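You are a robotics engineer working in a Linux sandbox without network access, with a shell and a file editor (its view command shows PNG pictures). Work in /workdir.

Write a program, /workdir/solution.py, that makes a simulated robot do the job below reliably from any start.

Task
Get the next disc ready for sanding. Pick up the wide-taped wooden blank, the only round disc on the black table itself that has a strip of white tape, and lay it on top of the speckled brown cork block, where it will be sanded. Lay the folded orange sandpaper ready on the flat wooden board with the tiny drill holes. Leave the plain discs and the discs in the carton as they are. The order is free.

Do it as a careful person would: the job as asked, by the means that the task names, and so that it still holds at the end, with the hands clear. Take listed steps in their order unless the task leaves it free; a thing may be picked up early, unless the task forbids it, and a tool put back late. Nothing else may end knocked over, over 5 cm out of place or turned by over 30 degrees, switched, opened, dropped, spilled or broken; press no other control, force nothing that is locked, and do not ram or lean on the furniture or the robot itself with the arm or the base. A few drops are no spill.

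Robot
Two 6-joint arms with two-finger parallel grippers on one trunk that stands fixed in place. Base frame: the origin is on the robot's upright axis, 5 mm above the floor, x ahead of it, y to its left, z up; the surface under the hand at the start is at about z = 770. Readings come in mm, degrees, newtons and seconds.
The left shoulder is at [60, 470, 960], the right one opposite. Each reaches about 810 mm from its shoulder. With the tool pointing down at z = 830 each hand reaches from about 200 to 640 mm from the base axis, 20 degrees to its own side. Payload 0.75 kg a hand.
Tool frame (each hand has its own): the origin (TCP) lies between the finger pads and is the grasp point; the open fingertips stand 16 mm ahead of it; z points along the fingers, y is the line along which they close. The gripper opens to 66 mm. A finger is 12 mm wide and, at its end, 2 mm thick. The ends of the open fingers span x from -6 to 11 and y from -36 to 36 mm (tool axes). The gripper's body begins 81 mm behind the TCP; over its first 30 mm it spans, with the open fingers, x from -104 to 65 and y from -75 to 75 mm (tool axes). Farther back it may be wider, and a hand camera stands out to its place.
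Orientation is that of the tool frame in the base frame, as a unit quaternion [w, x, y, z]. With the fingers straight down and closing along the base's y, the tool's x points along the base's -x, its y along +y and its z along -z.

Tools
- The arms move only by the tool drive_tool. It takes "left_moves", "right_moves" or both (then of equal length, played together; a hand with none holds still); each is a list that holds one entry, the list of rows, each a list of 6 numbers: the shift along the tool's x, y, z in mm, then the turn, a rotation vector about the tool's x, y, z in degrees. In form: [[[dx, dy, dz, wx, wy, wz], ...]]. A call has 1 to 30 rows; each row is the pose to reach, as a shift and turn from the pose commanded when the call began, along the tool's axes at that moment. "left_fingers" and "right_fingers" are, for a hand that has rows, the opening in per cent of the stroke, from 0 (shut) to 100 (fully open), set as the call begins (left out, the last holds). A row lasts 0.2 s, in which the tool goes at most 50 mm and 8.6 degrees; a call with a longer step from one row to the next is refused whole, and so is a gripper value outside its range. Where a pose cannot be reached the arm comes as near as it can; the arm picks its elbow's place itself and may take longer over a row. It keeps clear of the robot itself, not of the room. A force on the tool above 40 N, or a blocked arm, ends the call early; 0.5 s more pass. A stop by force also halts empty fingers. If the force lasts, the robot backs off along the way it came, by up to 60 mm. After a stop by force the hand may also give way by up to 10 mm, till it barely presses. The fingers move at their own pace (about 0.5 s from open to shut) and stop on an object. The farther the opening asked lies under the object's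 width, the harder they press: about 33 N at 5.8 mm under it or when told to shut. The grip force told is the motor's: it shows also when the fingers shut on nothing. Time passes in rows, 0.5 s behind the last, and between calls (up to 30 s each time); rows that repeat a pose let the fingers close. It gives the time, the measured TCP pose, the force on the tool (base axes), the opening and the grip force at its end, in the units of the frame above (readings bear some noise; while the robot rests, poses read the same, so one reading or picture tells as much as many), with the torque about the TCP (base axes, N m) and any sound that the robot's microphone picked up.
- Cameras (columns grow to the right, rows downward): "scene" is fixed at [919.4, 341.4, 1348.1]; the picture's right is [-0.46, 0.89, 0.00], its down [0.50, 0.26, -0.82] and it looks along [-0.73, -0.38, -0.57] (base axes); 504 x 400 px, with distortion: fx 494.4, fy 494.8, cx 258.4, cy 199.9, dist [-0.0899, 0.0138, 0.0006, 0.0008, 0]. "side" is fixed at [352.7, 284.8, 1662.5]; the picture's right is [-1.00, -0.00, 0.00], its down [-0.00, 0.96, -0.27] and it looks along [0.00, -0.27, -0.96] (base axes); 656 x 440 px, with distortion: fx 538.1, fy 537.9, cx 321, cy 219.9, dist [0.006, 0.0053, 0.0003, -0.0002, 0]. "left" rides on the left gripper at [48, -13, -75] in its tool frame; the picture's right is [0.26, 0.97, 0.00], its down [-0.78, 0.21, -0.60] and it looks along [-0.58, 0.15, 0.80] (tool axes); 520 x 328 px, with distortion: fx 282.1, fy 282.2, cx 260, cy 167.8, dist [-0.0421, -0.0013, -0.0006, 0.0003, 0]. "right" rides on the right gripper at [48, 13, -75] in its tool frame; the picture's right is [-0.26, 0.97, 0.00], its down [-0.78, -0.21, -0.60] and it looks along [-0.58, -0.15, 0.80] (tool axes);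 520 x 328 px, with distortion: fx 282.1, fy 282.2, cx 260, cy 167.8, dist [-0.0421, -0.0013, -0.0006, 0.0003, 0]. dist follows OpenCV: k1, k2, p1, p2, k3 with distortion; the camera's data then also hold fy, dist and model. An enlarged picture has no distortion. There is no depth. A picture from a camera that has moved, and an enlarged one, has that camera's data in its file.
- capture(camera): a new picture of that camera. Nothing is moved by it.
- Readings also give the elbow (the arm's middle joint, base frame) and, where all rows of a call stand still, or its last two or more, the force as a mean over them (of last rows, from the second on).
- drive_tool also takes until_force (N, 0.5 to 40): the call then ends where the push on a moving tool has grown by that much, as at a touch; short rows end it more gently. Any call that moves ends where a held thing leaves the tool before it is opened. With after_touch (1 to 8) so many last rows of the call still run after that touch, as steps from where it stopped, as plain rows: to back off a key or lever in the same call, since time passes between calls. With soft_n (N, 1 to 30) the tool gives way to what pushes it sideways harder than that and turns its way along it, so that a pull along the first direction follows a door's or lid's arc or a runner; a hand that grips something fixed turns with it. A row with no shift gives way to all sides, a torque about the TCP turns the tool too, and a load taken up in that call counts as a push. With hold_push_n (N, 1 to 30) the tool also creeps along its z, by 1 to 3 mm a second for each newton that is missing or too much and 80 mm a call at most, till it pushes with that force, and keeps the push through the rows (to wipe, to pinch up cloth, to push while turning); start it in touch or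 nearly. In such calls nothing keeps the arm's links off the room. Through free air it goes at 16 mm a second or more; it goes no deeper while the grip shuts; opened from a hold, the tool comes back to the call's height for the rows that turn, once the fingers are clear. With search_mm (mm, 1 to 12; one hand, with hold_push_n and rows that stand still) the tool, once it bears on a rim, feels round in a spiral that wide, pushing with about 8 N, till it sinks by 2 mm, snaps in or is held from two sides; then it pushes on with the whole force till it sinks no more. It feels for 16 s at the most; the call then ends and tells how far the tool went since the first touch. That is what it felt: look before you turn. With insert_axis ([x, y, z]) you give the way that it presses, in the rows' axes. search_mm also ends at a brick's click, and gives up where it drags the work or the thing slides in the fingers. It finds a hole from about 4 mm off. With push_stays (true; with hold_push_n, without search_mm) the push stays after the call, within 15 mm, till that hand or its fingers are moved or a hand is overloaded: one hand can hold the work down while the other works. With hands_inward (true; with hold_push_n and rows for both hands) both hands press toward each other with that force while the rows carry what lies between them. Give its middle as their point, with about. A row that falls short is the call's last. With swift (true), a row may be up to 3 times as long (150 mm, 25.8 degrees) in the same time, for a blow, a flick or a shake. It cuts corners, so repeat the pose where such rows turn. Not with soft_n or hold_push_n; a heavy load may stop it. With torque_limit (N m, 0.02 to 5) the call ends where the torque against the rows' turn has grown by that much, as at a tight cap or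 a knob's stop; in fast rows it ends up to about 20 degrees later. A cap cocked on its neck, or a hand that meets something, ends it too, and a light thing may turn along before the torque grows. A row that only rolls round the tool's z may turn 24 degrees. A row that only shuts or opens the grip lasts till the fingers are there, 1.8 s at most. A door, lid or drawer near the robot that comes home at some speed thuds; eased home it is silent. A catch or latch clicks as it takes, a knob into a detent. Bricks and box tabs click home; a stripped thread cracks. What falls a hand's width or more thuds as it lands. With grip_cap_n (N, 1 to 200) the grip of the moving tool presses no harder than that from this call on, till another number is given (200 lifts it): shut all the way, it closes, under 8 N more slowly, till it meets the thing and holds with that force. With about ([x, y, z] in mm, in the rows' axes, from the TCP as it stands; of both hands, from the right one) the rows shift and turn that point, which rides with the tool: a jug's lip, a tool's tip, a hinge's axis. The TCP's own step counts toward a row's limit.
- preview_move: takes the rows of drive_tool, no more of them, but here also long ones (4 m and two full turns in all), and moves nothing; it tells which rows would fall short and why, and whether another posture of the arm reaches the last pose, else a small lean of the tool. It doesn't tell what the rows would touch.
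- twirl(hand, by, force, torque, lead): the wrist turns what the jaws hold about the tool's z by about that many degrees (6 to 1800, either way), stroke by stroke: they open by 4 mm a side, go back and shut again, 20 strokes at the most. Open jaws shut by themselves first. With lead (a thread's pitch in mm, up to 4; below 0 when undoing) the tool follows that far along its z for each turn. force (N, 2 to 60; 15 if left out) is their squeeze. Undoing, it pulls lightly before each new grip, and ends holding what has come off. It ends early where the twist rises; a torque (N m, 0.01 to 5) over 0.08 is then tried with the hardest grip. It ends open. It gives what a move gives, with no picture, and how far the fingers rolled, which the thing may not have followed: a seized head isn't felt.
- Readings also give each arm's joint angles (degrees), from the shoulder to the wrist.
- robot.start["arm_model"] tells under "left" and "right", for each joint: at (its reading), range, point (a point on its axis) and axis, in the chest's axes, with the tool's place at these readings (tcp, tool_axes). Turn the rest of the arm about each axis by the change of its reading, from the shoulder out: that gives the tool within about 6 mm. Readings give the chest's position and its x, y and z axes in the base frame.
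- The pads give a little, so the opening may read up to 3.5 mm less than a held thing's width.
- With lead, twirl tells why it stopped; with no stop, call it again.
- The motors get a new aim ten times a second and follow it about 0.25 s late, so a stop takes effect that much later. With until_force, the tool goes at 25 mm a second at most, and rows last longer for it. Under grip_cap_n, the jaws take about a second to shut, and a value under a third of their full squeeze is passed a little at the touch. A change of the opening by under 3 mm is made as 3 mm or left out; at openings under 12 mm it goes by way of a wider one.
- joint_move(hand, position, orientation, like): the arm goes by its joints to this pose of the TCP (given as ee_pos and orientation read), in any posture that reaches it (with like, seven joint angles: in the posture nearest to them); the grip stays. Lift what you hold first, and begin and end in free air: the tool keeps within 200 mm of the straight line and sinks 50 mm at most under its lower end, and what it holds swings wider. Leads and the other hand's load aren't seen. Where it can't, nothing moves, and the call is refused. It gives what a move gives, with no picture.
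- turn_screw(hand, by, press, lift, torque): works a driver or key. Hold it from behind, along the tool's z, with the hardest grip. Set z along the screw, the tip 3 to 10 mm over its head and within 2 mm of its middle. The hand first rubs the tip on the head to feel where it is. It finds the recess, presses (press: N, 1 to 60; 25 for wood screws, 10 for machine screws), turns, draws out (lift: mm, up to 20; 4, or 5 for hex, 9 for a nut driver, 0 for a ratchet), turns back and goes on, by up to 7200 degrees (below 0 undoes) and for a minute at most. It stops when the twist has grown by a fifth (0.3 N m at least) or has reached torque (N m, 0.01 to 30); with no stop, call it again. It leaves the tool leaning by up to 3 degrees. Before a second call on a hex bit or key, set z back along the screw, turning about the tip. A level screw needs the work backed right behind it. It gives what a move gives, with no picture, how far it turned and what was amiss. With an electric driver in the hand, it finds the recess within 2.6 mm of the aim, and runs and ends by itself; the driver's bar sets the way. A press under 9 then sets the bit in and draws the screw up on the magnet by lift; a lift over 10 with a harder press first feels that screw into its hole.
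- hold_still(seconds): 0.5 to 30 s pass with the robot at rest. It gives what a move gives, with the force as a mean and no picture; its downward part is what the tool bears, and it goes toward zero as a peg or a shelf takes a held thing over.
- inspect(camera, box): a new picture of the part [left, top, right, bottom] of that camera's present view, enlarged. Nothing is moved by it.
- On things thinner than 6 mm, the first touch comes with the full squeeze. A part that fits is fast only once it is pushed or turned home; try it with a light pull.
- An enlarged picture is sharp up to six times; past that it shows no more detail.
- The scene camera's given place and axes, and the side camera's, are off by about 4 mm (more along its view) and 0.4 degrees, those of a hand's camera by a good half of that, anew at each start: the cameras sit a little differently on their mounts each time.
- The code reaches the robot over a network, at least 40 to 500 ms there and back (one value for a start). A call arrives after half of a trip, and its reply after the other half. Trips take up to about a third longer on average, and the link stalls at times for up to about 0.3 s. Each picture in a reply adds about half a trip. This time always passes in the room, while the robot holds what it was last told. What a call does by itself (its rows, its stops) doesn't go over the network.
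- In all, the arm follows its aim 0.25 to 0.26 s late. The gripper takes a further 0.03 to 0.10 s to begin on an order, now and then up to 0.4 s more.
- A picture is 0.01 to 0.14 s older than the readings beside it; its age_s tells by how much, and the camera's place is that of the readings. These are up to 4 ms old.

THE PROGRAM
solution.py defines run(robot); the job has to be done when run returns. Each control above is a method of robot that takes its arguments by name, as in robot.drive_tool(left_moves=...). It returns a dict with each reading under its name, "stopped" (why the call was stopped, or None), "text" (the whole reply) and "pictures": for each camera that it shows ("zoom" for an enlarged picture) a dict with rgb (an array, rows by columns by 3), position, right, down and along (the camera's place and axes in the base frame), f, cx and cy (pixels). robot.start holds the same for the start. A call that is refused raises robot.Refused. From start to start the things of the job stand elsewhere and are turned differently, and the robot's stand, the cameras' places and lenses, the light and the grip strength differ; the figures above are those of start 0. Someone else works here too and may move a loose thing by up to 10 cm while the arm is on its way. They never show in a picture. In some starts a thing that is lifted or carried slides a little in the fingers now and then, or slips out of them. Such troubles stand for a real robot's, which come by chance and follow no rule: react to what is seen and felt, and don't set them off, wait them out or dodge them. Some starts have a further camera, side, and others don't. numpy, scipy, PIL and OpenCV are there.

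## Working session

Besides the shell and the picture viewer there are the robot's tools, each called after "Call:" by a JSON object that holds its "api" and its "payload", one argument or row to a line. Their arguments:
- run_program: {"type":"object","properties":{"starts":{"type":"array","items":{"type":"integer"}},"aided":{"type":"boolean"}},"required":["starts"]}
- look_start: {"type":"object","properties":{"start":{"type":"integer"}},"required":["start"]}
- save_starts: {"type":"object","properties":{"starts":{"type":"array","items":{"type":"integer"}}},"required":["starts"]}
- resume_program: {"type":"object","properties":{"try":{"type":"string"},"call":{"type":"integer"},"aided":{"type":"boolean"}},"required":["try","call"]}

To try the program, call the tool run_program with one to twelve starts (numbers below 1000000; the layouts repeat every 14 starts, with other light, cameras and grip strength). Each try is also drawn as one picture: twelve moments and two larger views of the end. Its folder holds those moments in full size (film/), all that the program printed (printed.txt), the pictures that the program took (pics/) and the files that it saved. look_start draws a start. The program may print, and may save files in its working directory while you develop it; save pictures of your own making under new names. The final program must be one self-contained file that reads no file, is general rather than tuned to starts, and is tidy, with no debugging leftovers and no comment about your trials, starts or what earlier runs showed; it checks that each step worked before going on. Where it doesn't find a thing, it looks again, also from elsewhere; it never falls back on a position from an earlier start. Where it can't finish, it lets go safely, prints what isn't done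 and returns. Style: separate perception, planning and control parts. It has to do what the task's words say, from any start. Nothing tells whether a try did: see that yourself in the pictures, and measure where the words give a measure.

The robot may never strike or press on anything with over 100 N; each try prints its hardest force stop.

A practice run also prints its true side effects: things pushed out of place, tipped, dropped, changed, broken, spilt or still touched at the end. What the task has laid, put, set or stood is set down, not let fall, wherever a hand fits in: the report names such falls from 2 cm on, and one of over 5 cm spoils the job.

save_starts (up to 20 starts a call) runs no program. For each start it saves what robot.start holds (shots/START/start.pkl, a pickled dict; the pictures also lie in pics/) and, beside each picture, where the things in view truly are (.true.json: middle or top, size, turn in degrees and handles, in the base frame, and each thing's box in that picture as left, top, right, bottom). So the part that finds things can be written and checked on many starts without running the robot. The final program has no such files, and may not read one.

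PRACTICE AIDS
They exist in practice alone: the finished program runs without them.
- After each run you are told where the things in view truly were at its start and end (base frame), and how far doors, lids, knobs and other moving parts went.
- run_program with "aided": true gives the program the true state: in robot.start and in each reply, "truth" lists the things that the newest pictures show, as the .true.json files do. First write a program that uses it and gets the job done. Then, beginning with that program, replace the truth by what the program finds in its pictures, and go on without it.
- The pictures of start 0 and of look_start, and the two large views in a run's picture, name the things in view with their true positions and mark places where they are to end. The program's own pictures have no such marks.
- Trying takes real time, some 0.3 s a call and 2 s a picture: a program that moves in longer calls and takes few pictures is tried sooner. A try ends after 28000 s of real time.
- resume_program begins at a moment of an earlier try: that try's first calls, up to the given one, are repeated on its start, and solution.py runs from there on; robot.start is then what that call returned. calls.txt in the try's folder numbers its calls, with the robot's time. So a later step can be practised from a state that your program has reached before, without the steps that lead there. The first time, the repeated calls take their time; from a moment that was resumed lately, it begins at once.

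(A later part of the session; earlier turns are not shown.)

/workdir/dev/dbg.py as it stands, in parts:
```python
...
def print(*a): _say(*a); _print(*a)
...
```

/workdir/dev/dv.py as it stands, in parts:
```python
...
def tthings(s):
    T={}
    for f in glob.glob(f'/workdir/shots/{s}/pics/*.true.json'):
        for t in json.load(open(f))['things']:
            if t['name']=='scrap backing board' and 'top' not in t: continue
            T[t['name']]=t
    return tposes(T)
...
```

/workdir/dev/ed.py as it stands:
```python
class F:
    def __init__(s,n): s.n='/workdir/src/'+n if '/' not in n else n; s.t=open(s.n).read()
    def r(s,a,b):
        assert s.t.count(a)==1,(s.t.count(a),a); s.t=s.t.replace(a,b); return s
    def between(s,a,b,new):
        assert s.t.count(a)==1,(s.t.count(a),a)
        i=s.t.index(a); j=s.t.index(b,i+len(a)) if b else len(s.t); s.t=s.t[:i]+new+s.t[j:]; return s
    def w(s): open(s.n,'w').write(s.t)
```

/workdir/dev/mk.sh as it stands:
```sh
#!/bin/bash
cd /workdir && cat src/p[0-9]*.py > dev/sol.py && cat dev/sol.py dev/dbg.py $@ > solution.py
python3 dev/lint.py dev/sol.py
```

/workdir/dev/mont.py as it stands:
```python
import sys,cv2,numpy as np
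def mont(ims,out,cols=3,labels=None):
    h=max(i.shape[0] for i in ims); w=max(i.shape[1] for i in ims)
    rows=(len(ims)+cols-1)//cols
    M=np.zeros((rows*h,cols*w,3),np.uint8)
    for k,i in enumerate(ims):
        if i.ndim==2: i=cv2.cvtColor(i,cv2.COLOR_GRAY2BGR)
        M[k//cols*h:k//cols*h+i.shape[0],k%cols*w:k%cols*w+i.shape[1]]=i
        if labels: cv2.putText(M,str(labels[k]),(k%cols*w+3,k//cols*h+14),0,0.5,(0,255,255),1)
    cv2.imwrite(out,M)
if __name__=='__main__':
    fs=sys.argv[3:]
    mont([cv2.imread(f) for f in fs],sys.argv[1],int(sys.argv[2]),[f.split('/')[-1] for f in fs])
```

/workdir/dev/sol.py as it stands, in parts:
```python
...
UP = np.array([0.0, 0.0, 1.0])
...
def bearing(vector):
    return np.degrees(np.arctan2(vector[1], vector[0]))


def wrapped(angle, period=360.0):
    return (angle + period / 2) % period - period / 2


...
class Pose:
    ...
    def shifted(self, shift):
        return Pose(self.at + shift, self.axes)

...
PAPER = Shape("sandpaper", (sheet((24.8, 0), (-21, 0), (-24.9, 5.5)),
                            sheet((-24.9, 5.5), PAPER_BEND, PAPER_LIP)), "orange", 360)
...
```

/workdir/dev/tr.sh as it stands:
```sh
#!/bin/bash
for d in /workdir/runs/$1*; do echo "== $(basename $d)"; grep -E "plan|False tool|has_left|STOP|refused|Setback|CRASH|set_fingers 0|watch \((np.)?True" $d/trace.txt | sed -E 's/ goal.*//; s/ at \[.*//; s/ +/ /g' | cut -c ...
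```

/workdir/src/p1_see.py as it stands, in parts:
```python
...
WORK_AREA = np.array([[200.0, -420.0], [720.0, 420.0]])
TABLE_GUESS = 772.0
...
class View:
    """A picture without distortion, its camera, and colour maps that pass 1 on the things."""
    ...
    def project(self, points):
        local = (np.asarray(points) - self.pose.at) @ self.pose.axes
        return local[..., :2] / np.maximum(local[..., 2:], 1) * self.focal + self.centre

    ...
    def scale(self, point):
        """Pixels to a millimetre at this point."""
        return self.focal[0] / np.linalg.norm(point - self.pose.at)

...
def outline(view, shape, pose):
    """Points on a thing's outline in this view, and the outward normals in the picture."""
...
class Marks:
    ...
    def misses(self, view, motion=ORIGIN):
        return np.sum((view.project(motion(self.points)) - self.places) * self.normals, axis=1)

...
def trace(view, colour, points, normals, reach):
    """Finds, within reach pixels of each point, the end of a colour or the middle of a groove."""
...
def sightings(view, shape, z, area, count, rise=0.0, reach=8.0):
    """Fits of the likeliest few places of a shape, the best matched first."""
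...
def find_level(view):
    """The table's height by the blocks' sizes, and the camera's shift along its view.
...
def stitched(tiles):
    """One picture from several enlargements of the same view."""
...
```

Call:
{"api": "run_program", "payload": {
  "starts": [7,8,9,10,11,12,13],
  "aided": true
}}

```text
start 7: the program ran to its end; ended at 94 s after 53 calls; force stops 0; side effects: none; picture: runs/012_start7/film.png
truly, at the start (base frame, mm): wide-taped wooden blank middle [419.0, -11.0, 783.0], turned -84.0 degrees; sanding block middle [319.0, 165.0, 796.0], turned -28.0 degrees; folded sandpaper middle [587.0, -80.0, 792.0], its own corners [[549.0, -65.0, 782.0], [551.0, -73.0, 813.0], [612.0, -53.0, 813.0], [610.0, -45.0, 782.0]], 53% lying open; scrap backing board top [363.0, -178.0, 799.0], turned 96.0 degrees; scrap backing board middle [363.0, -178.0, 790.0], turned 96.0 degrees; white tape strip middle [540.0, -260.0, 862.0], turned -16.0 degrees; wooden key fob middle [511.0, -287.0, 846.0], turned -67.0 degrees; wooden blank middle [525.0, -232.0, 827.0], turned 102.0 degrees; wooden blank middle [537.0, -230.0, 836.0], turned 15.0 degrees; narrow-taped wooden blank middle [544.0, -267.0, 859.0], turned -82.0 degrees; white tape strip middle [416.0, -10.0, 785.0], turned -80.0 degrees; wooden blank middle [502.0, -238.0, 802.0], turned 89.0 degrees; wooden blank middle [552.0, -278.0, 853.0], turned -44.0 degrees; shrink-wrapped fob pack middle [505.0, -288.0, 814.0], turned -81.0 degrees; wooden blank middle [560.0, -271.0, 853.0], turned -11.0 degrees; wooden blank middle [587.0, -240.0, 857.0], turned 126.0 degrees
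truly, at the end (base frame, mm): wide-taped wooden blank middle [319.0, 163.0, 813.0], turned -80.0 degrees; sanding block middle [319.0, 165.0, 796.0], turned -28.0 degrees; folded sandpaper middle [361.0, -184.0, 810.0], its own corners [[355.0, -143.0, 800.0], [349.0, -149.0, 831.0], [397.0, -192.0, 831.0], [402.0, -186.0, 800.0]], 53% lying open; scrap backing board top [363.0, -178.0, 799.0], turned 96.0 degrees; drill battery middle [272.0, 456.0, 817.0], turned -84.0 degrees; cordless drill middle [368.0, 436.0, 821.0], turned -84.0 degrees; drill trigger middle [394.0, 467.0, 818.0], slid to -0.0 (shut 0.0, open 8.0); black cash book cover middle [338.0, 490.0, 789.0], turned to -0.0 degrees (shut 0.0, open 175.0); black cash book middle [338.0, 488.0, 786.0], turned -83.0 degrees; drill torque collar middle [442.0, 490.0, 819.0], turned to 288.0 degrees (shut 0.0, open 288.0); chuck sleeve middle [444.0, 520.0, 819.0], turned to 0.0 degrees (shut 0.0, open 180.0); patterned exercise book cover middle [413.0, 494.0, 793.0], turned to -0.0 degrees (shut 0.0, open 175.0); patterned exercise book middle [413.0, 492.0, 791.0], turned -81.0 degrees; stapled order booklet middle [423.0, 466.0, 782.0], turned -77.0 degrees; paper receipt middle [492.0, 507.0, 794.0], its own corners [[464.0, 547.0, 793.0], [473.0, 462.0, 793.0], [519.0, 467.0, 793.0], [510.0, 552.0, 793.0]], 100% lying open; wooden key fob middle [511.0, -287.0, 846.0], turned -67.0 degrees
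truly, parts that move: drill trigger slides from 0 (shut) to 8 (open) mm: -0 at the start, -0 to -0 on the way, -0 at the end; black cash book cover turns from 0 (shut) to 175 (open) degrees: -0 at the start, -0 to -0 on the way, -0 at the end; drill torque collar turns from 0 (shut) to 288 (open) degrees: 288 at the start, 288 to 288 on the way, 288 at the end; chuck sleeve turns from 0 (shut) to 180 (open) degrees: 0 at the start, 0 to 0 on the way, 0 at the end; patterned exercise book cover turns from 0 (shut) to 175 (open) degrees: -0 at the start, -0 to -0 on the way, -0 at the end; drill direction switch slides from -3 (shut) to 3 (open) mm: 3 at the start, 3 to 3 on the way, 3 at the end; drill speed slider slides from 0 (shut) to 10 (open) mm: 0 at the start, 0 to 0 on the way, 0 at the end
Setback: a move ended early: stopped in row 5 (left hand): the held thing left the tool; the commanded pose is now the measured one.
Done: the taped disc lies on the cork block and the sandpaper on the drilled board.

start 8: the program ran to its end; ended at 49 s after 39 calls; force stops 0; side effects: none; picture: runs/012_start8/film.png
truly, at the start (base frame, mm): wide-taped wooden blank middle [408.0, 78.0, 780.0], turned -84.0 degrees; sanding block middle [297.0, 160.0, 793.0], turned -111.0 degrees; folded sandpaper middle [576.0, 10.0, 788.0], its own corners [[538.0, 25.0, 778.0], [540.0, 17.0, 809.0], [601.0, 37.0, 809.0], [598.0, 45.0, 778.0]], 53% lying open; scrap backing board top [444.0, -36.0, 796.0], turned 6.0 degrees; scrap backing board middle [444.0, -36.0, 787.0], turned 6.0 degrees; white tape strip middle [529.0, -170.0, 859.0], turned -16.0 degrees; wooden key fob middle [500.0, -197.0, 843.0], turned -67.0 degrees; wooden blank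 middle [515.0, -142.0, 823.0], turned 103.0 degrees; narrow-taped wooden blank middle [534.0, -178.0, 855.0], turned -81.0 degrees; wooden blank middle [526.0, -140.0, 832.0], turned 15.0 degrees; white tape strip middle [405.0, 80.0, 781.0], turned -80.0 degrees; shrink-wrapped fob pack middle [494.0, -198.0, 810.0], turned -81.0 degrees; wooden blank middle [541.0, -188.0, 849.0], turned -43.0 degrees; wooden blank middle [549.0, -181.0, 850.0], turned -11.0 degrees; wooden blank middle [562.0, -181.0, 849.0], turned 54.0 degrees; wooden blank middle [560.0, -166.0, 838.0], turned -25.0 degrees
truly, at the end (base frame, mm): wide-taped wooden blank middle [296.0, 158.0, 810.0], turned -84.0 degrees; sanding block middle [297.0, 158.0, 793.0], turned -111.0 degrees; folded sandpaper middle [576.0, 10.0, 788.0], its own corners [[538.0, 25.0, 778.0], [540.0, 17.0, 809.0], [601.0, 37.0, 809.0], [598.0, 45.0, 778.0]], 53% lying open; scrap backing board top [444.0, -36.0, 796.0], turned 6.0 degrees; drill battery middle [259.0, 545.0, 814.0], turned -84.0 degrees; cordless drill middle [355.0, 525.0, 817.0], turned -84.0 degrees; drill direction switch middle [397.0, 537.0, 818.0], slid to 3.0 (shut -3.0, open 3.0); drill trigger middle [381.0, 557.0, 815.0], slid to -0.0 (shut 0.0, open 8.0); black cash book cover middle [325.0, 579.0, 785.0], turned to -0.0 degrees (shut 0.0, open 175.0); black cash book middle [325.0, 578.0, 782.0], turned -83.0 degrees; drill torque collar middle [429.0, 579.0, 815.0], turned to 288.0 degrees (shut 0.0, open 288.0); drill speed slider middle [458.0, 540.0, 816.0], slid to 0.0 (shut 0.0, open 10.0); patterned exercise book cover middle [400.0, 583.0, 789.0], turned to -0.0 degrees (shut 0.0, open 175.0); patterned exercise book middle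 [400.0, 582.0, 787.0], turned -81.0 degrees; stapled order booklet middle [410.0, 556.0, 779.0], turned -77.0 degrees; chuck sleeve middle [431.0, 610.0, 816.0], turned to 0.0 degrees (shut 0.0, open 180.0)
truly, parts that move: drill direction switch slides from -3 (shut) to 3 (open) mm: 3 at the start, 3 to 3 on the way, 3 at the end; drill trigger slides from 0 (shut) to 8 (open) mm: -0 at the start, -0 to -0 on the way, -0 at the end; black cash book cover turns from 0 (shut) to 175 (open) degrees: -0 at the start, -0 to -0 on the way, -0 at the end; drill torque collar turns from 0 (shut) to 288 (open) degrees: 288 at the start, 288 to 288 on the way, 288 at the end; drill speed slider slides from 0 (shut) to 10 (open) mm: 0 at the start, 0 to 0 on the way, 0 at the end; patterned exercise book cover turns from 0 (shut) to 175 (open) degrees: -0 at the start, -0 to -0 on the way, -0 at the end; chuck sleeve turns from 0 (shut) to 180 (open) degrees: 0 at the start, 0 to 0 on the way, 0 at the end
Not done: the sandpaper is not seen to lie well on the drilled board.

start 9: the program ran to its end; ended at 103 s after 63 calls; force stops 0; side effects: none; picture: runs/012_start9/film.png
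truly, at the start (base frame, mm): wide-taped wooden blank middle [352.0, 44.0, 768.0], turned -90.0 degrees; sanding block middle [300.0, 253.0, 781.0], turned 86.0 degrees; folded sandpaper middle [513.0, -42.0, 777.0], its own corners [[476.0, -23.0, 767.0], [477.0, -31.0, 798.0], [540.0, -18.0, 798.0], [538.0, -9.0, 767.0]], 53% lying open; scrap backing board top [274.0, -87.0, 784.0], turned -147.0 degrees; white tape strip middle [447.0, -216.0, 847.0], turned -22.0 degrees; wooden key fob middle [416.0, -240.0, 831.0], turned -73.0 degrees; narrow-taped wooden blank middle [451.0, -224.0, 844.0], turned -87.0 degrees; wooden blank middle [447.0, -186.0, 821.0], turned 9.0 degrees; wooden blank middle [457.0, -235.0, 838.0], turned -49.0 degrees; scrap backing board middle [274.0, -87.0, 775.0], turned -147.0 degrees; wooden blank middle [466.0, -229.0, 838.0], turned -17.0 degrees; sanded wooden disc middle [491.0, 212.0, 775.0], turned -90.0 degrees; sanded wooden disc middle [491.0, 181.0, 771.0], turned -90.0 degrees; sanded wooden disc middle [485.0, 198.0, 768.0], turned -90.0 degrees; wooden blank middle [457.0, -197.0, 809.0], turned 5.0 degrees; sanded wooden disc middle [507.0, 204.0, 778.0], turned -89.0 degrees
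truly, at the end (base frame, mm): wide-taped wooden blank middle [298.0, 253.0, 798.0], turned -94.0 degrees; sanding block middle [300.0, 253.0, 781.0], turned 86.0 degrees; folded sandpaper middle [272.0, -86.0, 795.0], its own corners [[256.0, -48.0, 785.0], [252.0, -56.0, 816.0], [308.0, -85.0, 816.0], [312.0, -78.0, 785.0]], 54% lying open; scrap backing board top [274.0, -87.0, 784.0], turned -147.0 degrees; drill battery middle [253.0, 524.0, 802.0], turned -90.0 degrees; cordless drill middle [346.0, 494.0, 806.0], turned -90.0 degrees; black cash book cover middle [322.0, 550.0, 774.0], turned to -0.0 degrees (shut 0.0, open 175.0); black cash book middle [322.0, 549.0, 771.0], turned -89.0 degrees; drill torque collar middle [425.0, 540.0, 804.0], turned to 288.0 degrees (shut 0.0, open 288.0); patterned exercise book cover middle [397.0, 547.0, 778.0], turned to -0.0 degrees (shut 0.0, open 175.0); patterned exercise book middle [397.0, 545.0, 776.0], turned -87.0 degrees; chuck sleeve middle [431.0, 570.0, 804.0], turned to 0.0 degrees (shut 0.0, open 180.0); stapled order booklet middle [404.0, 518.0, 767.0], turned -83.0 degrees; white tape strip middle [295.0, 255.0, 800.0], turned -90.0 degrees; wooden key fob middle [416.0, -240.0, 831.0], turned -73.0 degrees; paper receipt middle [476.0, 552.0, 779.0], its own corners [[453.0, 594.0, 778.0], [454.0, 509.0, 778.0], [500.0, 510.0, 778.0], [499.0, 595.0, 778.0]], 100% lying open
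truly, parts that move: black cash book cover turns from 0 (shut) to 175 (open) degrees: -0 at the start, -0 to -0 on the way, -0 at the end; drill torque collar turns from 0 (shut) to 288 (open) degrees: 288 at the start, 288 to 288 on the way, 288 at the end; drill speed slider slides from 0 (shut) to 10 (open) mm: 0 at the start, 0 to 0 on the way, 0 at the end; patterned exercise book cover turns from 0 (shut) to 175 (open) degrees: -0 at the start, -0 to -0 on the way, -0 at the end; chuck sleeve turns from 0 (shut) to 180 (open) degrees: 0 at the start, 0 to 0 on the way, 0 at the end
Done: the taped disc lies on the cork block and the sandpaper on the drilled board.

start 10: the program ran to its end; ended at 97 s after 62 calls; force stops 0; side effects: none; picture: runs/012_start10/film.png
truly, at the start (base frame, mm): wide-taped wooden blank middle [420.0, 116.0, 782.0], turned -95.0 degrees; sanding block middle [319.0, 195.0, 796.0], turned 118.0 degrees; folded sandpaper middle [571.0, 16.0, 791.0], its own corners [[536.0, 38.0, 781.0], [537.0, 30.0, 812.0], [601.0, 37.0, 812.0], [600.0, 46.0, 781.0]], 53% lying open; scrap backing board top [309.0, -37.0, 799.0], turned 125.0 degrees; white tape strip middle [417.0, 118.0, 784.0], turned -91.0 degrees; wooden key fob middle [456.0, -172.0, 846.0], turned -78.0 degrees; white tape strip middle [490.0, -151.0, 862.0], turned -27.0 degrees; narrow-taped wooden blank middle [493.0, -159.0, 858.0], turned -93.0 degrees; wooden blank middle [498.0, -171.0, 852.0], turned -55.0 degrees; wooden blank middle [507.0, -166.0, 853.0], turned -22.0 degrees; wooden blank middle [493.0, -121.0, 835.0], turned 4.0 degrees; wooden blank middle [481.0, -121.0, 826.0], turned 91.0 degrees; shrink-wrapped fob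 pack middle [450.0, -172.0, 813.0], turned -93.0 degrees; wooden blank middle [519.0, -168.0, 852.0], turned 43.0 degrees; scrap backing board middle [309.0, -37.0, 790.0], turned 125.0 degrees; wooden blank middle [457.0, -123.0, 801.0], turned 78.0 degrees
truly, at the end (base frame, mm): wide-taped wooden blank middle [317.0, 195.0, 812.0], turned -98.0 degrees; sanding block middle [319.0, 195.0, 796.0], turned 118.0 degrees; folded sandpaper middle [307.0, -38.0, 809.0], its own corners [[289.0, -1.0, 799.0], [286.0, -8.0, 830.0], [343.0, -36.0, 830.0], [347.0, -28.0, 799.0]], 53% lying open; scrap backing board top [309.0, -37.0, 799.0], turned 125.0 degrees; drill battery middle [366.0, 604.0, 817.0], turned -95.0 degrees; cordless drill middle [457.0, 565.0, 820.0], turned -95.0 degrees; black cash book cover middle [437.0, 624.0, 788.0], turned to -0.0 degrees (shut 0.0, open 175.0); black cash book middle [437.0, 622.0, 785.0], turned -95.0 degrees; white tape strip middle [315.0, 197.0, 814.0], turned -94.0 degrees; patterned exercise book cover middle [512.0, 613.0, 792.0], turned to -0.0 degrees (shut 0.0, open 175.0); patterned exercise book middle [512.0, 611.0, 790.0], turned -92.0 degrees; stapled order booklet middle [516.0, 584.0, 782.0], turned -89.0 degrees; wooden key fob middle [456.0, -172.0, 846.0], turned -78.0 degrees; small tape roll middle [584.0, 472.0, 790.0], turned 85.0 degrees; shrink-wrapped fob pack middle [450.0, -172.0, 813.0], turned -93.0 degrees
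truly, parts that move: black cash book cover turns from 0 (shut) to 175 (open) degrees: -0 at the start, -0 to -0 on the way, -0 at the end; patterned exercise book cover turns from 0 (shut) to 175 (open) degrees: -0 at the start, -0 to -0 on the way, -0 at the end
Done: the taped disc lies on the cork block and the sandpaper on the drilled board.

start 11: the program ran to its end; ended at 95 s after 62 calls; force stops 0; side effects: none; picture: runs/012_start11/film.png
truly, at the start (base frame, mm): wide-taped wooden blank middle [380.0, 27.0, 774.0], turned -87.0 degrees; sanding block middle [323.0, 207.0, 787.0], turned 122.0 degrees; folded sandpaper middle [544.0, -52.0, 783.0], its own corners [[506.0, -35.0, 773.0], [508.0, -43.0, 804.0], [570.0, -26.0, 804.0], [568.0, -18.0, 773.0]], 53% lying open; scrap backing board top [362.0, -72.0, 790.0], turned -26.0 degrees; white tape strip middle [485.0, -229.0, 853.0], turned -20.0 degrees; wooden blank middle [484.0, -198.0, 827.0], turned 12.0 degrees; wooden blank middle [473.0, -199.0, 818.0], turned 99.0 degrees; narrow-taped wooden blank middle [489.0, -236.0, 850.0], turned -85.0 degrees; wooden key fob middle [455.0, -254.0, 837.0], turned -70.0 degrees; wooden blank middle [449.0, -205.0, 793.0], turned 85.0 degrees; wooden blank middle [496.0, -247.0, 844.0], turned -47.0 degrees; wooden blank middle [495.0, -209.0, 815.0], turned 7.0 degrees; wooden blank middle [505.0, -241.0, 844.0], turned -15.0 degrees; scrap backing board middle [362.0, -72.0, 781.0], turned -26.0 degrees; wooden blank middle [534.0, -211.0, 848.0], turned 123.0 degrees; wooden blank middle [516.0, -226.0, 833.0], turned -29.0 degrees
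truly, at the end (base frame, mm): wide-taped wooden blank middle [318.0, 207.0, 804.0], turned -84.0 degrees; sanding block middle [322.0, 206.0, 787.0], turned 122.0 degrees; folded sandpaper middle [363.0, -72.0, 801.0], its own corners [[339.0, -38.0, 791.0], [337.0, -46.0, 822.0], [399.0, -63.0, 822.0], [401.0, -55.0, 791.0]], 53% lying open; scrap backing board top [362.0, -72.0, 790.0], turned -26.0 degrees; drill battery middle [261.0, 503.0, 808.0], turned -87.0 degrees; cordless drill middle [356.0, 477.0, 812.0], turned -87.0 degrees; drill trigger middle [384.0, 506.0, 809.0], slid to -0.0 (shut 0.0, open 8.0); black cash book cover middle [329.0, 532.0, 780.0], turned to -0.0 degrees (shut 0.0, open 175.0); black cash book middle [329.0, 531.0, 777.0], turned -87.0 degrees; drill torque collar middle [434.0, 526.0, 810.0], turned to 288.0 degrees (shut 0.0, open 288.0); patterned exercise book cover middle [405.0, 532.0, 784.0], turned to -0.0 degrees (shut 0.0, open 175.0); patterned exercise book middle [405.0, 530.0, 782.0], turned -84.0 degrees; chuck sleeve middle [437.0, 556.0, 810.0], turned to 0.0 degrees (shut 0.0, open 180.0); drill speed slider middle [460.0, 485.0, 810.0], slid to 0.0 (shut 0.0, open 10.0); stapled order booklet middle [413.0, 503.0, 773.0], turned -81.0 degrees; white tape strip middle [314.0, 209.0, 806.0], turned -80.0 degrees
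truly, parts that move: drill trigger slides from 0 (shut) to 8 (open) mm: -0 at the start, -0 to -0 on the way, -0 at the end; black cash book cover turns from 0 (shut) to 175 (open) degrees: -0 at the start, -0 to -0 on the way, -0 at the end; drill torque collar turns from 0 (shut) to 288 (open) degrees: 288 at the start, 288 to 288 on the way, 288 at the end; patterned exercise book cover turns from 0 (shut) to 175 (open) degrees: -0 at the start, -0 to -0 on the way, -0 at the end; chuck sleeve turns from 0 (shut) to 180 (open) degrees: 0 at the start, 0 to 0 on the way, 0 at the end; drill speed slider slides from 0 (shut) to 10 (open) mm: 0 at the start, 0 to 0 on the way, 0 at the end; drill direction switch slides from -3 (shut) to 3 (open) mm: 3 at the start, 3 to 3 on the way, 3 at the end
Done: the taped disc lies on the cork block and the sandpaper on the drilled board.

start 12: the program ran to its end; ended at 79 s after 55 calls; force stops 0; side effects: none; picture: runs/012_start12/film.png
truly, at the start (base frame, mm): wide-taped wooden blank middle [417.0, -4.0, 779.0], turned -84.0 degrees; sanding block middle [414.0, 136.0, 793.0], turned -155.0 degrees; folded sandpaper middle [584.0, -72.0, 788.0], its own corners [[546.0, -57.0, 778.0], [548.0, -65.0, 809.0], [609.0, -46.0, 809.0], [607.0, -38.0, 778.0]], 53% lying open; scrap backing board top [428.0, -121.0, 796.0], turned 90.0 degrees; scrap backing board middle [428.0, -121.0, 787.0], turned 90.0 degrees; white tape strip middle [413.0, -2.0, 781.0], turned -80.0 degrees; sanded wooden disc middle [538.0, 178.0, 786.0], turned -84.0 degrees; sanded wooden disc middle [533.0, 164.0, 779.0], turned -84.0 degrees; sanded wooden disc middle [540.0, 147.0, 782.0], turned -84.0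 degrees; sanded wooden disc middle [555.0, 172.0, 789.0], turned -84.0 degrees; sanded wooden disc middle [544.0, 197.0, 782.0], turned -84.0 degrees; sanded wooden disc middle [562.0, 127.0, 784.0], turned -84.0 degrees; white tape strip middle [537.0, -252.0, 858.0], turned -16.0 degrees; wooden blank middle [523.0, -224.0, 823.0], turned 102.0 degrees; wooden key fob middle [508.0, -279.0, 842.0], turned -67.0 degrees; wooden blank middle [534.0, -222.0, 832.0], turned 15.0 degrees
truly, at the end (base frame, mm): wide-taped wooden blank middle [415.0, 135.0, 809.0], turned -79.0 degrees; sanding block middle [410.0, 133.0, 793.0], turned -155.0 degrees; folded sandpaper middle [429.0, -121.0, 806.0], its own corners [[390.0, -108.0, 796.0], [393.0, -116.0, 827.0], [453.0, -93.0, 827.0], [450.0, -85.0, 796.0]], 53% lying open; scrap backing board top [428.0, -121.0, 796.0], turned 90.0 degrees; drill battery middle [269.0, 464.0, 813.0], turned -84.0 degrees; cordless drill middle [365.0, 444.0, 817.0], turned -84.0 degrees; drill trigger middle [392.0, 475.0, 814.0], slid to -0.0 (shut 0.0, open 8.0); black cash book cover middle [335.0, 498.0, 785.0], turned to -0.0 degrees (shut 0.0, open 175.0); black cash book middle [335.0, 496.0, 782.0], turned -83.0 degrees; drill torque collar middle [439.0, 497.0, 815.0], turned to 288.0 degrees (shut 0.0, open 288.0); chuck sleeve middle [441.0, 528.0, 815.0], turned to 0.0 degrees (shut 0.0, open 180.0); patterned exercise book cover middle [410.0, 501.0, 789.0], turned to -0.0 degrees (shut 0.0, open 175.0); patterned exercise book middle [411.0, 500.0, 787.0], turned -81.0 degrees; drill speed slider middle [468.0, 458.0, 815.0], slid to 0.0 (shut 0.0, open 10.0); stapled order booklet middle [420.0, 474.0, 778.0], turned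 -78.0 degrees; paper receipt middle [489.0, 515.0, 790.0], its own corners [[462.0, 555.0, 789.0], [470.0, 470.0, 789.0], [516.0, 475.0, 789.0], [507.0, 559.0, 789.0]], 100% lying open
truly, parts that move: drill trigger slides from 0 (shut) to 8 (open) mm: -0 at the start, -0 to -0 on the way, -0 at the end; black cash book cover turns from 0 (shut) to 175 (open) degrees: -0 at the start, -0 to -0 on the way, -0 at the end; drill direction switch slides from -3 (shut) to 3 (open) mm: 3 at the start, 3 to 3 on the way, 3 at the end; drill torque collar turns from 0 (shut) to 288 (open) degrees: 288 at the start, 288 to 288 on the way, 288 at the end; chuck sleeve turns from 0 (shut) to 180 (open) degrees: 0 at the start, 0 to 0 on the way, 0 at the end; patterned exercise book cover turns from 0 (shut) to 175 (open) degrees: -0 at the start, -0 to -0 on the way, -0 at the end; drill speed slider slides from 0 (shut) to 10 (open) mm: 0 at the start, 0 to 0 on the way, 0 at the end
Done: the taped disc lies on the cork block and the sandpaper on the drilled board.

start 13: the program ran to its end; ended at 94 s after 53 calls; force stops 0; side effects: none; picture: runs/012_start13/film.png
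truly, at the start (base frame, mm): wide-taped wooden blank middle [353.0, 16.0, 778.0], turned -89.0 degrees; sanding block middle [278.0, 252.0, 791.0], turned -108.0 degrees; folded sandpaper middle [514.0, -68.0, 786.0], its own corners [[477.0, -49.0, 776.0], [479.0, -58.0, 808.0], [541.0, -43.0, 808.0], [540.0, -35.0, 776.0]], 53% lying open; scrap backing board top [296.0, -147.0, 794.0], turned 100.0 degrees; white tape strip middle [451.0, -243.0, 857.0], turned -21.0 degrees; wooden blank middle [451.0, -212.0, 831.0], turned 10.0 degrees; narrow-taped wooden blank middle [455.0, -250.0, 853.0], turned -87.0 degrees; scrap backing board middle [296.0, -147.0, 785.0], turned 100.0 degrees; wooden blank middle [439.0, -213.0, 822.0], turned 97.0 degrees; wooden key fob middle [420.0, -267.0, 841.0], turned -72.0 degrees; wooden blank middle [461.0, -262.0, 848.0], turned -49.0 degrees; wooden blank middle [470.0, -255.0, 848.0], turned -16.0 degrees; wooden blank middle [500.0, -227.0, 852.0], turned 121.0 degrees; wooden blank middle [461.0, -223.0, 819.0], turned 5.0 degrees; wooden blank middle [493.0, -247.0, 849.0], turned -12.0 degrees; wooden blank middle [483.0, -257.0, 847.0], turned 49.0 degrees
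truly, at the end (base frame, mm): wide-taped wooden blank middle [281.0, 253.0, 808.0], turned -77.0 degrees; sanding block middle [281.0, 256.0, 791.0], turned -108.0 degrees; folded sandpaper middle [295.0, -148.0, 804.0], its own corners [[267.0, -117.0, 794.0], [266.0, -125.0, 826.0], [329.0, -135.0, 826.0], [331.0, -127.0, 794.0]], 53% lying open; scrap backing board top [296.0, -147.0, 794.0], turned 100.0 degrees; drill battery middle [247.0, 495.0, 812.0], turned -89.0 degrees; cordless drill middle [342.0, 466.0, 815.0], turned -89.0 degrees; drill trigger middle [371.0, 495.0, 813.0], slid to -0.0 (shut 0.0, open 8.0); black cash book cover middle [316.0, 522.0, 784.0], turned to -0.0 degrees (shut 0.0, open 175.0); black cash book middle [316.0, 521.0, 781.0], turned -88.0 degrees; drill torque collar middle [420.0, 513.0, 814.0], turned to 288.0 degrees (shut 0.0, open 288.0); chuck sleeve middle [425.0, 543.0, 814.0], turned to 0.0 degrees (shut 0.0, open 180.0); patterned exercise book cover middle [392.0, 519.0, 788.0], turned to -0.0 degrees (shut 0.0, open 175.0); drill chuck middle [426.0, 547.0, 814.0], turned to 0.0 degrees (shut 0.0, open 360.0); patterned exercise book middle [392.0, 518.0, 785.0], turned -86.0 degrees; drill speed slider middle [445.0, 471.0, 814.0], slid to 0.0 (shut 0.0, open 10.0); stapled order booklet middle [399.0, 491.0, 777.0], turned -83.0 degrees
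truly, parts that move: drill trigger slides from 0 (shut) to 8 (open) mm: -0 at the start, -0 to -0 on the way, -0 at the end; drill direction switch slides from -3 (shut) to 3 (open) mm: 3 at the start, 3 to 3 on the way, 3 at the end; black cash book cover turns from 0 (shut) to 175 (open) degrees: -0 at the start, -0 to -0 on the way, -0 at the end; drill torque collar turns from 0 (shut) to 288 (open) degrees: 288 at the start, 288 to 288 on the way, 288 at the end; chuck sleeve turns from 0 (shut) to 180 (open) degrees: 0 at the start, 0 to 0 on the way, 0 at the end; patterned exercise book cover turns from 0 (shut) to 175 (open) degrees: -0 at the start, -0 to -0 on the way, -0 at the end; drill chuck turns from 0 (shut) to 360 (open) degrees: 0 at the start, 0 to 0 on the way, 0 at the end; drill speed slider slides from 0 (shut) to 10 (open) mm: 0 at the start, 0 to 0 on the way, 0 at the end
Done: the taped disc lies on the cork block and the sandpaper on the drilled board.
```

```bash
cd /workdir; dev/tr.sh 012 | grep -v set_fingers; tail -14 runs/012_start7/trace.txt | sed -E 's/ +/ /g' | cut -c1-170; grep survey runs/012_start8/trace.txt | sed -E 's/ +/ /g'; grep -c carto runs/01[12]*/trace.txt; for d in runs/01[12]*; do grep -m1 survey $d/trace.txt | grep -c carto; done | tr '\n' ' '
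```

```text
== 012_start10
#6 plan sandpaper left cost 1.9 az -80 dip 40 q [ 27. 40. 78. -120. -40. -2.]
#19 orient drilled board False tool-read [ 0.2 8.7 -3.9] rot [ 0.4 -0.4 1.1] (0.2s)
#28 orient drilled board False tool-read [ 0.2 8.7 -3.9] rot [ 0.4 -0.4 1.1] (0.2s)
#39 plan taped disc left cost 0.0 az 180 dip 90 q [45. 32. 80. -0. 68. 45.]
== 012_start11
#6 plan sandpaper left cost 3.5 az -80 dip 40 q [ 37. 40. 79. -123. -26. 12.]
#19 orient drilled board False tool-read [-11.1 10.7 -2.2] rot [ 1. 0.1 -2.4] (0.2s)
#39 plan taped disc left cost 0.0 az -90 dip 90 q [ 54. 45. 58. 0. 78. 144.]
== 012_start12
#6 plan sandpaper right cost 5.1 az -30 dip 40 q [ 57. 41. 76. -58. 57. 36.]
#21 orient drilled board False tool-read [ -5.4 -11.4 -2.2] rot [ 1.9 -0.1 -3.2] (0.2s)
#32 plan taped disc left cost 0.9 az 120 dip 78 q [53. 40. 66. 2. 61. -7.]
== 012_start13
#6 plan sandpaper left cost 4.5 az -90 dip 35 q [39. 40. 82. 75. 31. -6.]
#30 plan taped disc left cost 0.1 az -30 dip 90 q [ 58. 46. 55. -0. 79. -152.]
== 012_start7
#6 plan sandpaper right cost 5.8 az -10 dip 35 q [ 52. 31. 101. -87. 34. 56.]
#30 plan taped disc left cost 1.6 az -30 dip 78 q [ 57. 47. 54. -6. 69. -152.]
 # 44 drive_tool STOP stopped in row 5 (left hand): the held thing left the tool; the commanded pose is now the measured one ['stopped in row 5 (left hand): the held thin
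Setback: a move ended early: stopped in row 5 (left hand): the held thing left the tool; the commanded pose is now the measured one.
== 012_start8
#6 plan None (0.2s)
#6 plan taped disc left cost 0.0 az 180 dip 90 q [49. 38. 69. -0. 73. 49.]
#31 plan None (0.2s)
#35 plan None (0.2s)
== 012_start9
#6 plan sandpaper left cost 2.7 az -80 dip 40 q [ 37. 38. 83. -119. -27. 6.]
#19 orient drilled board False tool-read [13.3 -0.7 1.4] rot [-1.4 3.9 4.3] (0.2s)
#28 orient drilled board False tool-read [13.3 -0.7 1.4] rot [-1.4 3.9 4.3] (0.2s)
#39 plan taped disc left cost 0.0 az 180 dip 90 q [55. 38. 70. -0. 72. 55.]
#37 move left to [407.3 -16.5 786. ] err [ 0.1 -0.4 2.1] rot [-0.1 -0.2 0.3] F [ 2.6 -5.4 8.5] w 65.7 t 67.3 (0.0s)
#38 move left to [407.3 -16.5 783. ] err [ 0.2 -0.9 5.1] rot [-0.2 -0.1 0.5] F [ 6.8 -11.7 12.7] w 65.5 t 69.1 (0.0s)
#39 set_fingers 0 -> 48.6 21.7 at [408.7 -17.5 788.1] (0.0s)
#40 move left to [408.7 -17.5 837.5] err [-0.3 -0.6 -0.4] rot [ 0. -0.3 0.1] F [-1. 1.9 -8. ] w 48.6 t 73.5 (0.0s)
#41 move left to [307.2 156.9 837.5] err [ 0.9 -0.5 1.3] rot [0.1 0. 0.2] F [ 7.7 -12.4 -4. ] w 48.6 t 77.5 (0.0s)
#42 watch (False, np.True_) (0.0s)
#43 orient cork block True tool-read [-6.6 -3.4 -9.8] rot [-0.3 1.1 2.9] (0.2s)
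 # 44 drive_tool STOP stopped in row 5 (left hand): the held thing left the tool; the commanded pose is now the measured one ['stopped in row 5 (left hand): the held thin
Setback: a move ended early: stopped in row 5 (left hand): the held thing left the tool; the commanded pose is now the measured one.
#45 set_fingers 60 -> 59.5 0.1 at [307.7 156. 830.5] (0.0s)
#46 move left to [307.7 156. 854.5] err [ 1.3 -2.4 6.4] rot [-0.3 0.9 -0. ] F [-0.8 0.7 -9.5] w 59.5 t 84.8 (0.0s)
#48 set_fingers 66.0 -> 65.5 0.1 at [ 310.2 149.8 1029.4] (0.0s)
#53 survey z 774.6 shift [-2.6 3.2 -3.9] carto [ 571.1 -255.1 774.6] 9; drill [ 355. -185.3 774.6] 96; cork [310.9 154.9 774.6] 153; sandp [ 355.1 -189.6 793.1] -42; tape
Done: the taped disc lies on the cork block and the sandpaper on the drilled board.
#6 survey z 774.2 shift [-3.2 0.7 -3.2] drill [441.4 -37.9 774.2] 7; cork [295.3 155.7 774.2] 69; sandp [574. 10.2 774.2] -162; taped [405.3 75.1 774.2] 0; carto [ 565.9 -162.6 774.2] 9; plain [549. 53.6 774.2] -0; clutter 1860 seams 7 (5.9s)
#31 survey z 774.2 shift [-3.2 0.7 -3.2] carto [ 565.9 -162.6 774.2] 9; drill [441.4 -37.9 774.2] 7; cork [295.2 153.8 774.2] 69; sandp [574.1 10.3 774.2] -162; taped [291.6 154.8 803.7] -0; plain [549. 53.6 774.2] -0; clutter 1849 seams 7 (1.8s)
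#35 survey z 774.2 shift [-3.2 0.7 -3.2] carto [ 565.9 -162.6 774.2] 9; drill [441.4 -37.8 774.2] 7; cork [295.2 153.8 774.2] 69; sandp [574.1 10.3 774.2] -162; taped [291.6 154.8 803.7] -0; plain [549. 53.6 774.2] -0; clutter 1856 seams 7 (1.8s)
#39 survey z 774.2 shift [-3.2 0.7 -3.2] carto [ 565.9 -162.6 774.2] 9; drill [441.4 -37.8 774.2] 7; cork [295.2 153.8 774.2] 69; sandp [574.1 10.3 774.2] -162; taped [291.6 154.8 803.7] -0; plain [549. 53.6 774.2] -0; clutter 1851 seams 7 (1.7s)
runs/011_start0/trace.txt:3
runs/011_start1/trace.txt:3
runs/011_start2/trace.txt:3
runs/011_start3/trace.txt:3
runs/011_start4/trace.txt:3
runs/011_start5/trace.txt:4
runs/012_start10/trace.txt:4
runs/012_start11/trace.txt:4
runs/012_start12/trace.txt:3
runs/012_start13/trace.txt:3
runs/012_start7/trace.txt:3
runs/012_start8/trace.txt:4
runs/012_start9/trace.txt:4
1 1 1 1 1 1 1 1 1 1 1 1 1 
```

View /workdir/runs/012_start8/film.png

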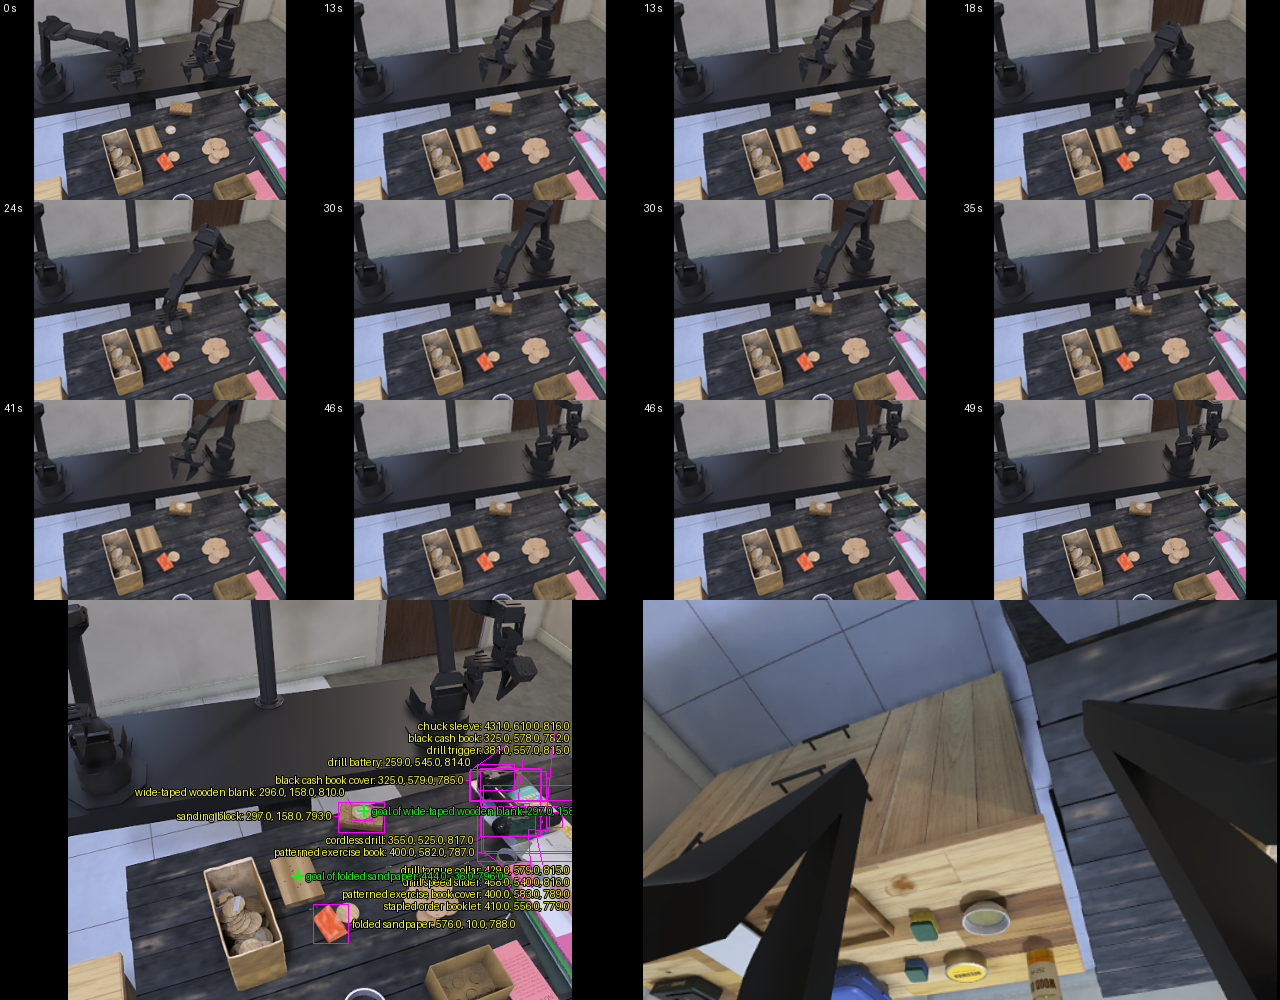

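```bash
cd /workdir/dev; cat > k1.py <<'E'
from dv import *
ims=[]
for d in sorted(glob.glob('../runs/01[012]_start*')):
    s=int(d.split('start')[1]); st,log=pickle.load(open(d+'/log.pkl','rb')); T=tthings(s)
    Z=[r['pictures']['zoom'] for n,k,r in log if n=='inspect'][:4]
    pic=stitched(Z); v=View(pic,TABLE_GUESS); z,sh=find_level(v); v.pose=v.pose.shifted(sh)
    S=sightings(v,PAPER,z,WORK_AREA,1); out=[]
    S.sort(key=lambda a:abs(wrapped(a.pose.yaw-T[PAPER].yaw)))
    for a in S:
        m=trace(v,'orange',*outline(v,PAPER,a.pose),6); e=np.abs(m.misses(v))/v.scale(a.pose.at)
        out.append(f'{wrapped(a.pose.yaw-T[PAPER].yaw):6.1f} m{a.match:.2f} e{np.mean(np.minimum(e,2)):.2f} rms{np.sqrt(np.mean(np.minimum(e,3)**2)):.2f}')
        if s in(8,4,10,0):
            c=v.project(a.pose.at+UP*10).astype(int); im=cv2.resize(pic['rgb'][c[1]-80:c[1]+80,c[0]-90:c[0]+90,::-1],None,fx=2,fy=2)
            for u in v.project(outline(v,PAPER,a.pose)[0]): cv2.circle(im,tuple(np.round((u-c+(90,80))*2+.5).astype(int).tolist()),0,(0,255,0),-1)
            ims.append(im)
    print(s,'side' in st['pictures'],'%.2f'%v.scale(a.pose.at),'az %.0f'%(bearing(v.pose.at-a.pose.at)-T[PAPER].yaw),out)
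mont(ims,'m.png',4)
E
python3 k1.py
```

```text
6 True 0.93 az -54 ['  -0.3 m0.91 e0.72 rms1.06', '-179.7 m0.67 e1.00 rms1.54']
0 True 1.14 az 37 ['  -0.0 m0.92 e0.71 rms0.88', '-179.3 m0.49 e0.89 rms1.59']
1 True 0.95 az -4 ['   0.6 m0.93 e0.70 rms0.91', '-178.5 m0.67 e0.65 rms1.26']
2 True 0.93 az -169 ['  -0.6 m0.80 e0.80 rms1.27', '-179.6 m0.72 e0.70 rms1.18']
3 True 1.19 az 42 ['   0.8 m0.90 e0.70 rms0.88', '-178.6 m0.46 e0.94 rms1.68']
4 True 1.08 az -65 ['  -0.1 m0.86 e0.62 rms0.93', '-179.5 m0.54 e1.00 rms1.78']
5 True 1.15 az 46 ['   0.6 m0.87 e0.57 rms0.78', '-178.9 m0.67 e0.55 rms1.02']
10 True 0.91 az -1 ['  -0.4 m0.82 e0.87 rms1.28', '-179.4 m0.80 e0.97 rms1.34']
11 True 0.82 az 132 ['   0.2 m0.97 e0.75 rms0.94', '-178.2 m0.54 e1.17 rms1.94']
12 True 1.02 az 66 ['   0.4 m0.91 e0.77 rms0.98', '-178.9 m0.52 e1.15 rms1.90']
13 True 0.97 az 19 ['   0.7 m0.94 e0.62 rms0.81', '-178.7 m0.51 e1.05 rms1.78']
7 True 1.02 az -93 ['   0.5 m0.86 e0.72 rms1.06', '-178.2 m0.62 e1.01 rms1.75']
8 True 0.87 az -32 ['  -0.3 m0.75 e1.05 rms1.54', ' 179.1 m0.78 e0.57 rms1.06']
9 True 1.15 az 36 ['   0.1 m0.94 e0.50 rms0.67', '-179.4 m0.69 e0.49 rms0.87']
```

View /workdir/dev/m.png

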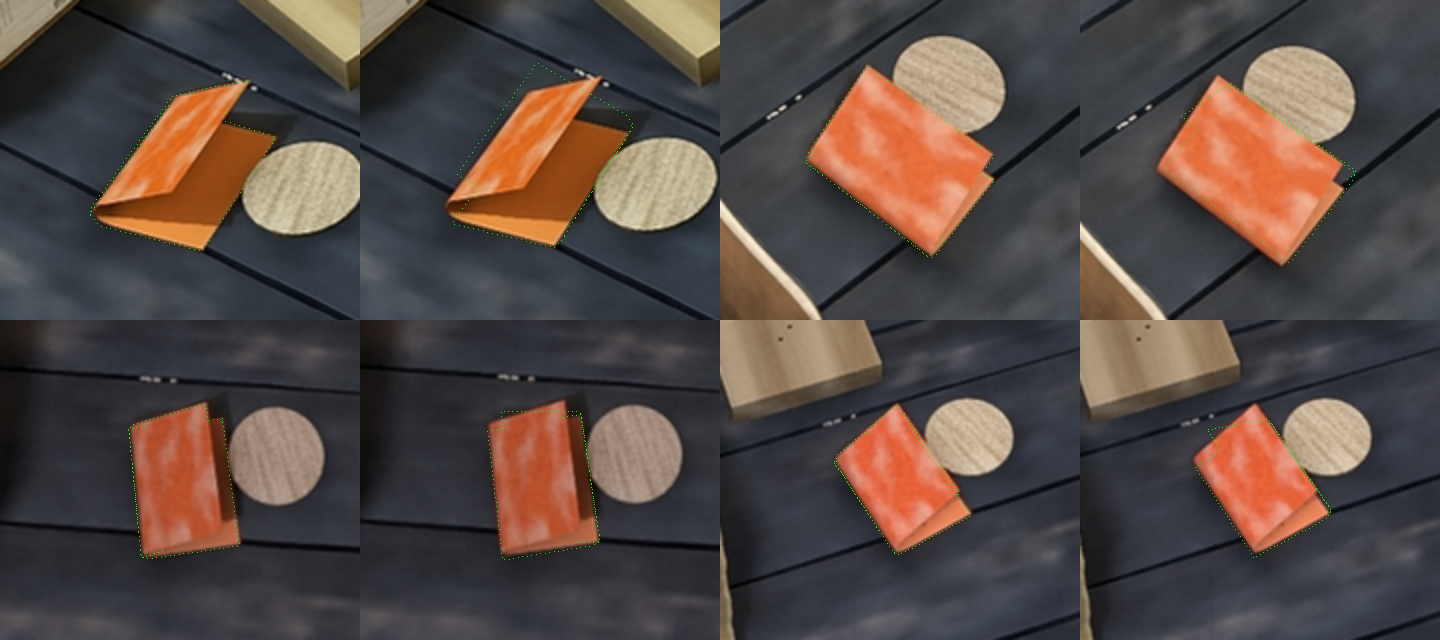

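```bash
cd /workdir; cat > /tmp/e.py <<'E'
from ed import F
F('p1_see.py').between('        free = [all(cv2','        points.append(point[free])','''        free = [all(cv2.pointPolygonTest(other, tuple(place + out * way), False) < 0
                    for other in rings if other is not ring for out in (0.4, 3))
                for place, way in zip(view.project(point), normal)]
''').w()
E
PYTHONPATH=dev python3 /tmp/e.py; dev/mk.sh; cd dev; sed -i "s|out.append(f'|B=v.mask([a.pose(p) for p in PAPER.parts]); ar=np.clip(4*(v.maps['orange'][B]-1),-1,1).sum()/v.scale(a.pose.at)**2; out.append(f'A{ar:.0f} |" k1.py; python3 k1.py
```

```text
6 True 0.93 az -54 ['A3488   -0.3 m0.96 e0.64 rms0.86', 'A3223  179.3 m0.71 e1.04 rms1.55']
0 True 1.14 az 37 ['A3125   -0.1 m0.96 e0.59 rms0.72', 'A2458 -179.3 m0.49 e0.89 rms1.59']
1 True 0.95 az -4 ['A3010    0.6 m0.94 e0.69 rms0.88', 'A2662 -178.5 m0.68 e0.62 rms1.22']
2 True 0.93 az -169 ['A3286   -0.4 m0.91 e0.64 rms0.90', 'A2938 -179.7 m0.72 e0.69 rms1.16']
3 True 1.19 az 42 ['A3301    0.8 m0.91 e0.59 rms0.73', 'A2666 -178.6 m0.47 e0.93 rms1.66']
4 True 1.08 az -65 ['A3793   -0.1 m0.91 e0.54 rms0.74', 'A3438 -179.5 m0.47 e1.06 rms1.93']
5 True 1.15 az 46 ['A3285    0.6 m0.94 e0.58 rms0.72', 'A2898 -178.9 m0.68 e0.55 rms1.02']
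10 True 0.91 az -1 ['A3660   -0.4 m0.88 e0.80 rms1.10', 'A3476 -179.1 m0.82 e0.93 rms1.28']
11 True 0.82 az 132 ['A2706    0.5 m0.98 e0.60 rms0.76', 'A2164 -178.4 m0.52 e1.14 rms1.91']
12 True 1.01 az 66 ['A3281    0.4 m0.96 e0.57 rms0.74', 'A2856 -178.6 m0.53 e1.13 rms1.90']
13 True 0.97 az 19 ['A3025    0.7 m0.94 e0.62 rms0.81', 'A2637 -178.7 m0.57 e0.92 rms1.54']
7 True 1.02 az -93 ['A4051    0.6 m0.93 e0.55 rms0.73', 'A3802 -178.0 m0.60 e1.00 rms1.83']
8 True 0.87 az -32 ['A3442   -0.1 m0.84 e0.85 rms1.14', 'A3173  179.1 m0.80 e0.56 rms1.03']
9 True 1.15 az 36 ['A3521    0.1 m1.00 e0.51 rms0.63', 'A3043 -179.4 m0.70 e0.49 rms0.87']
```

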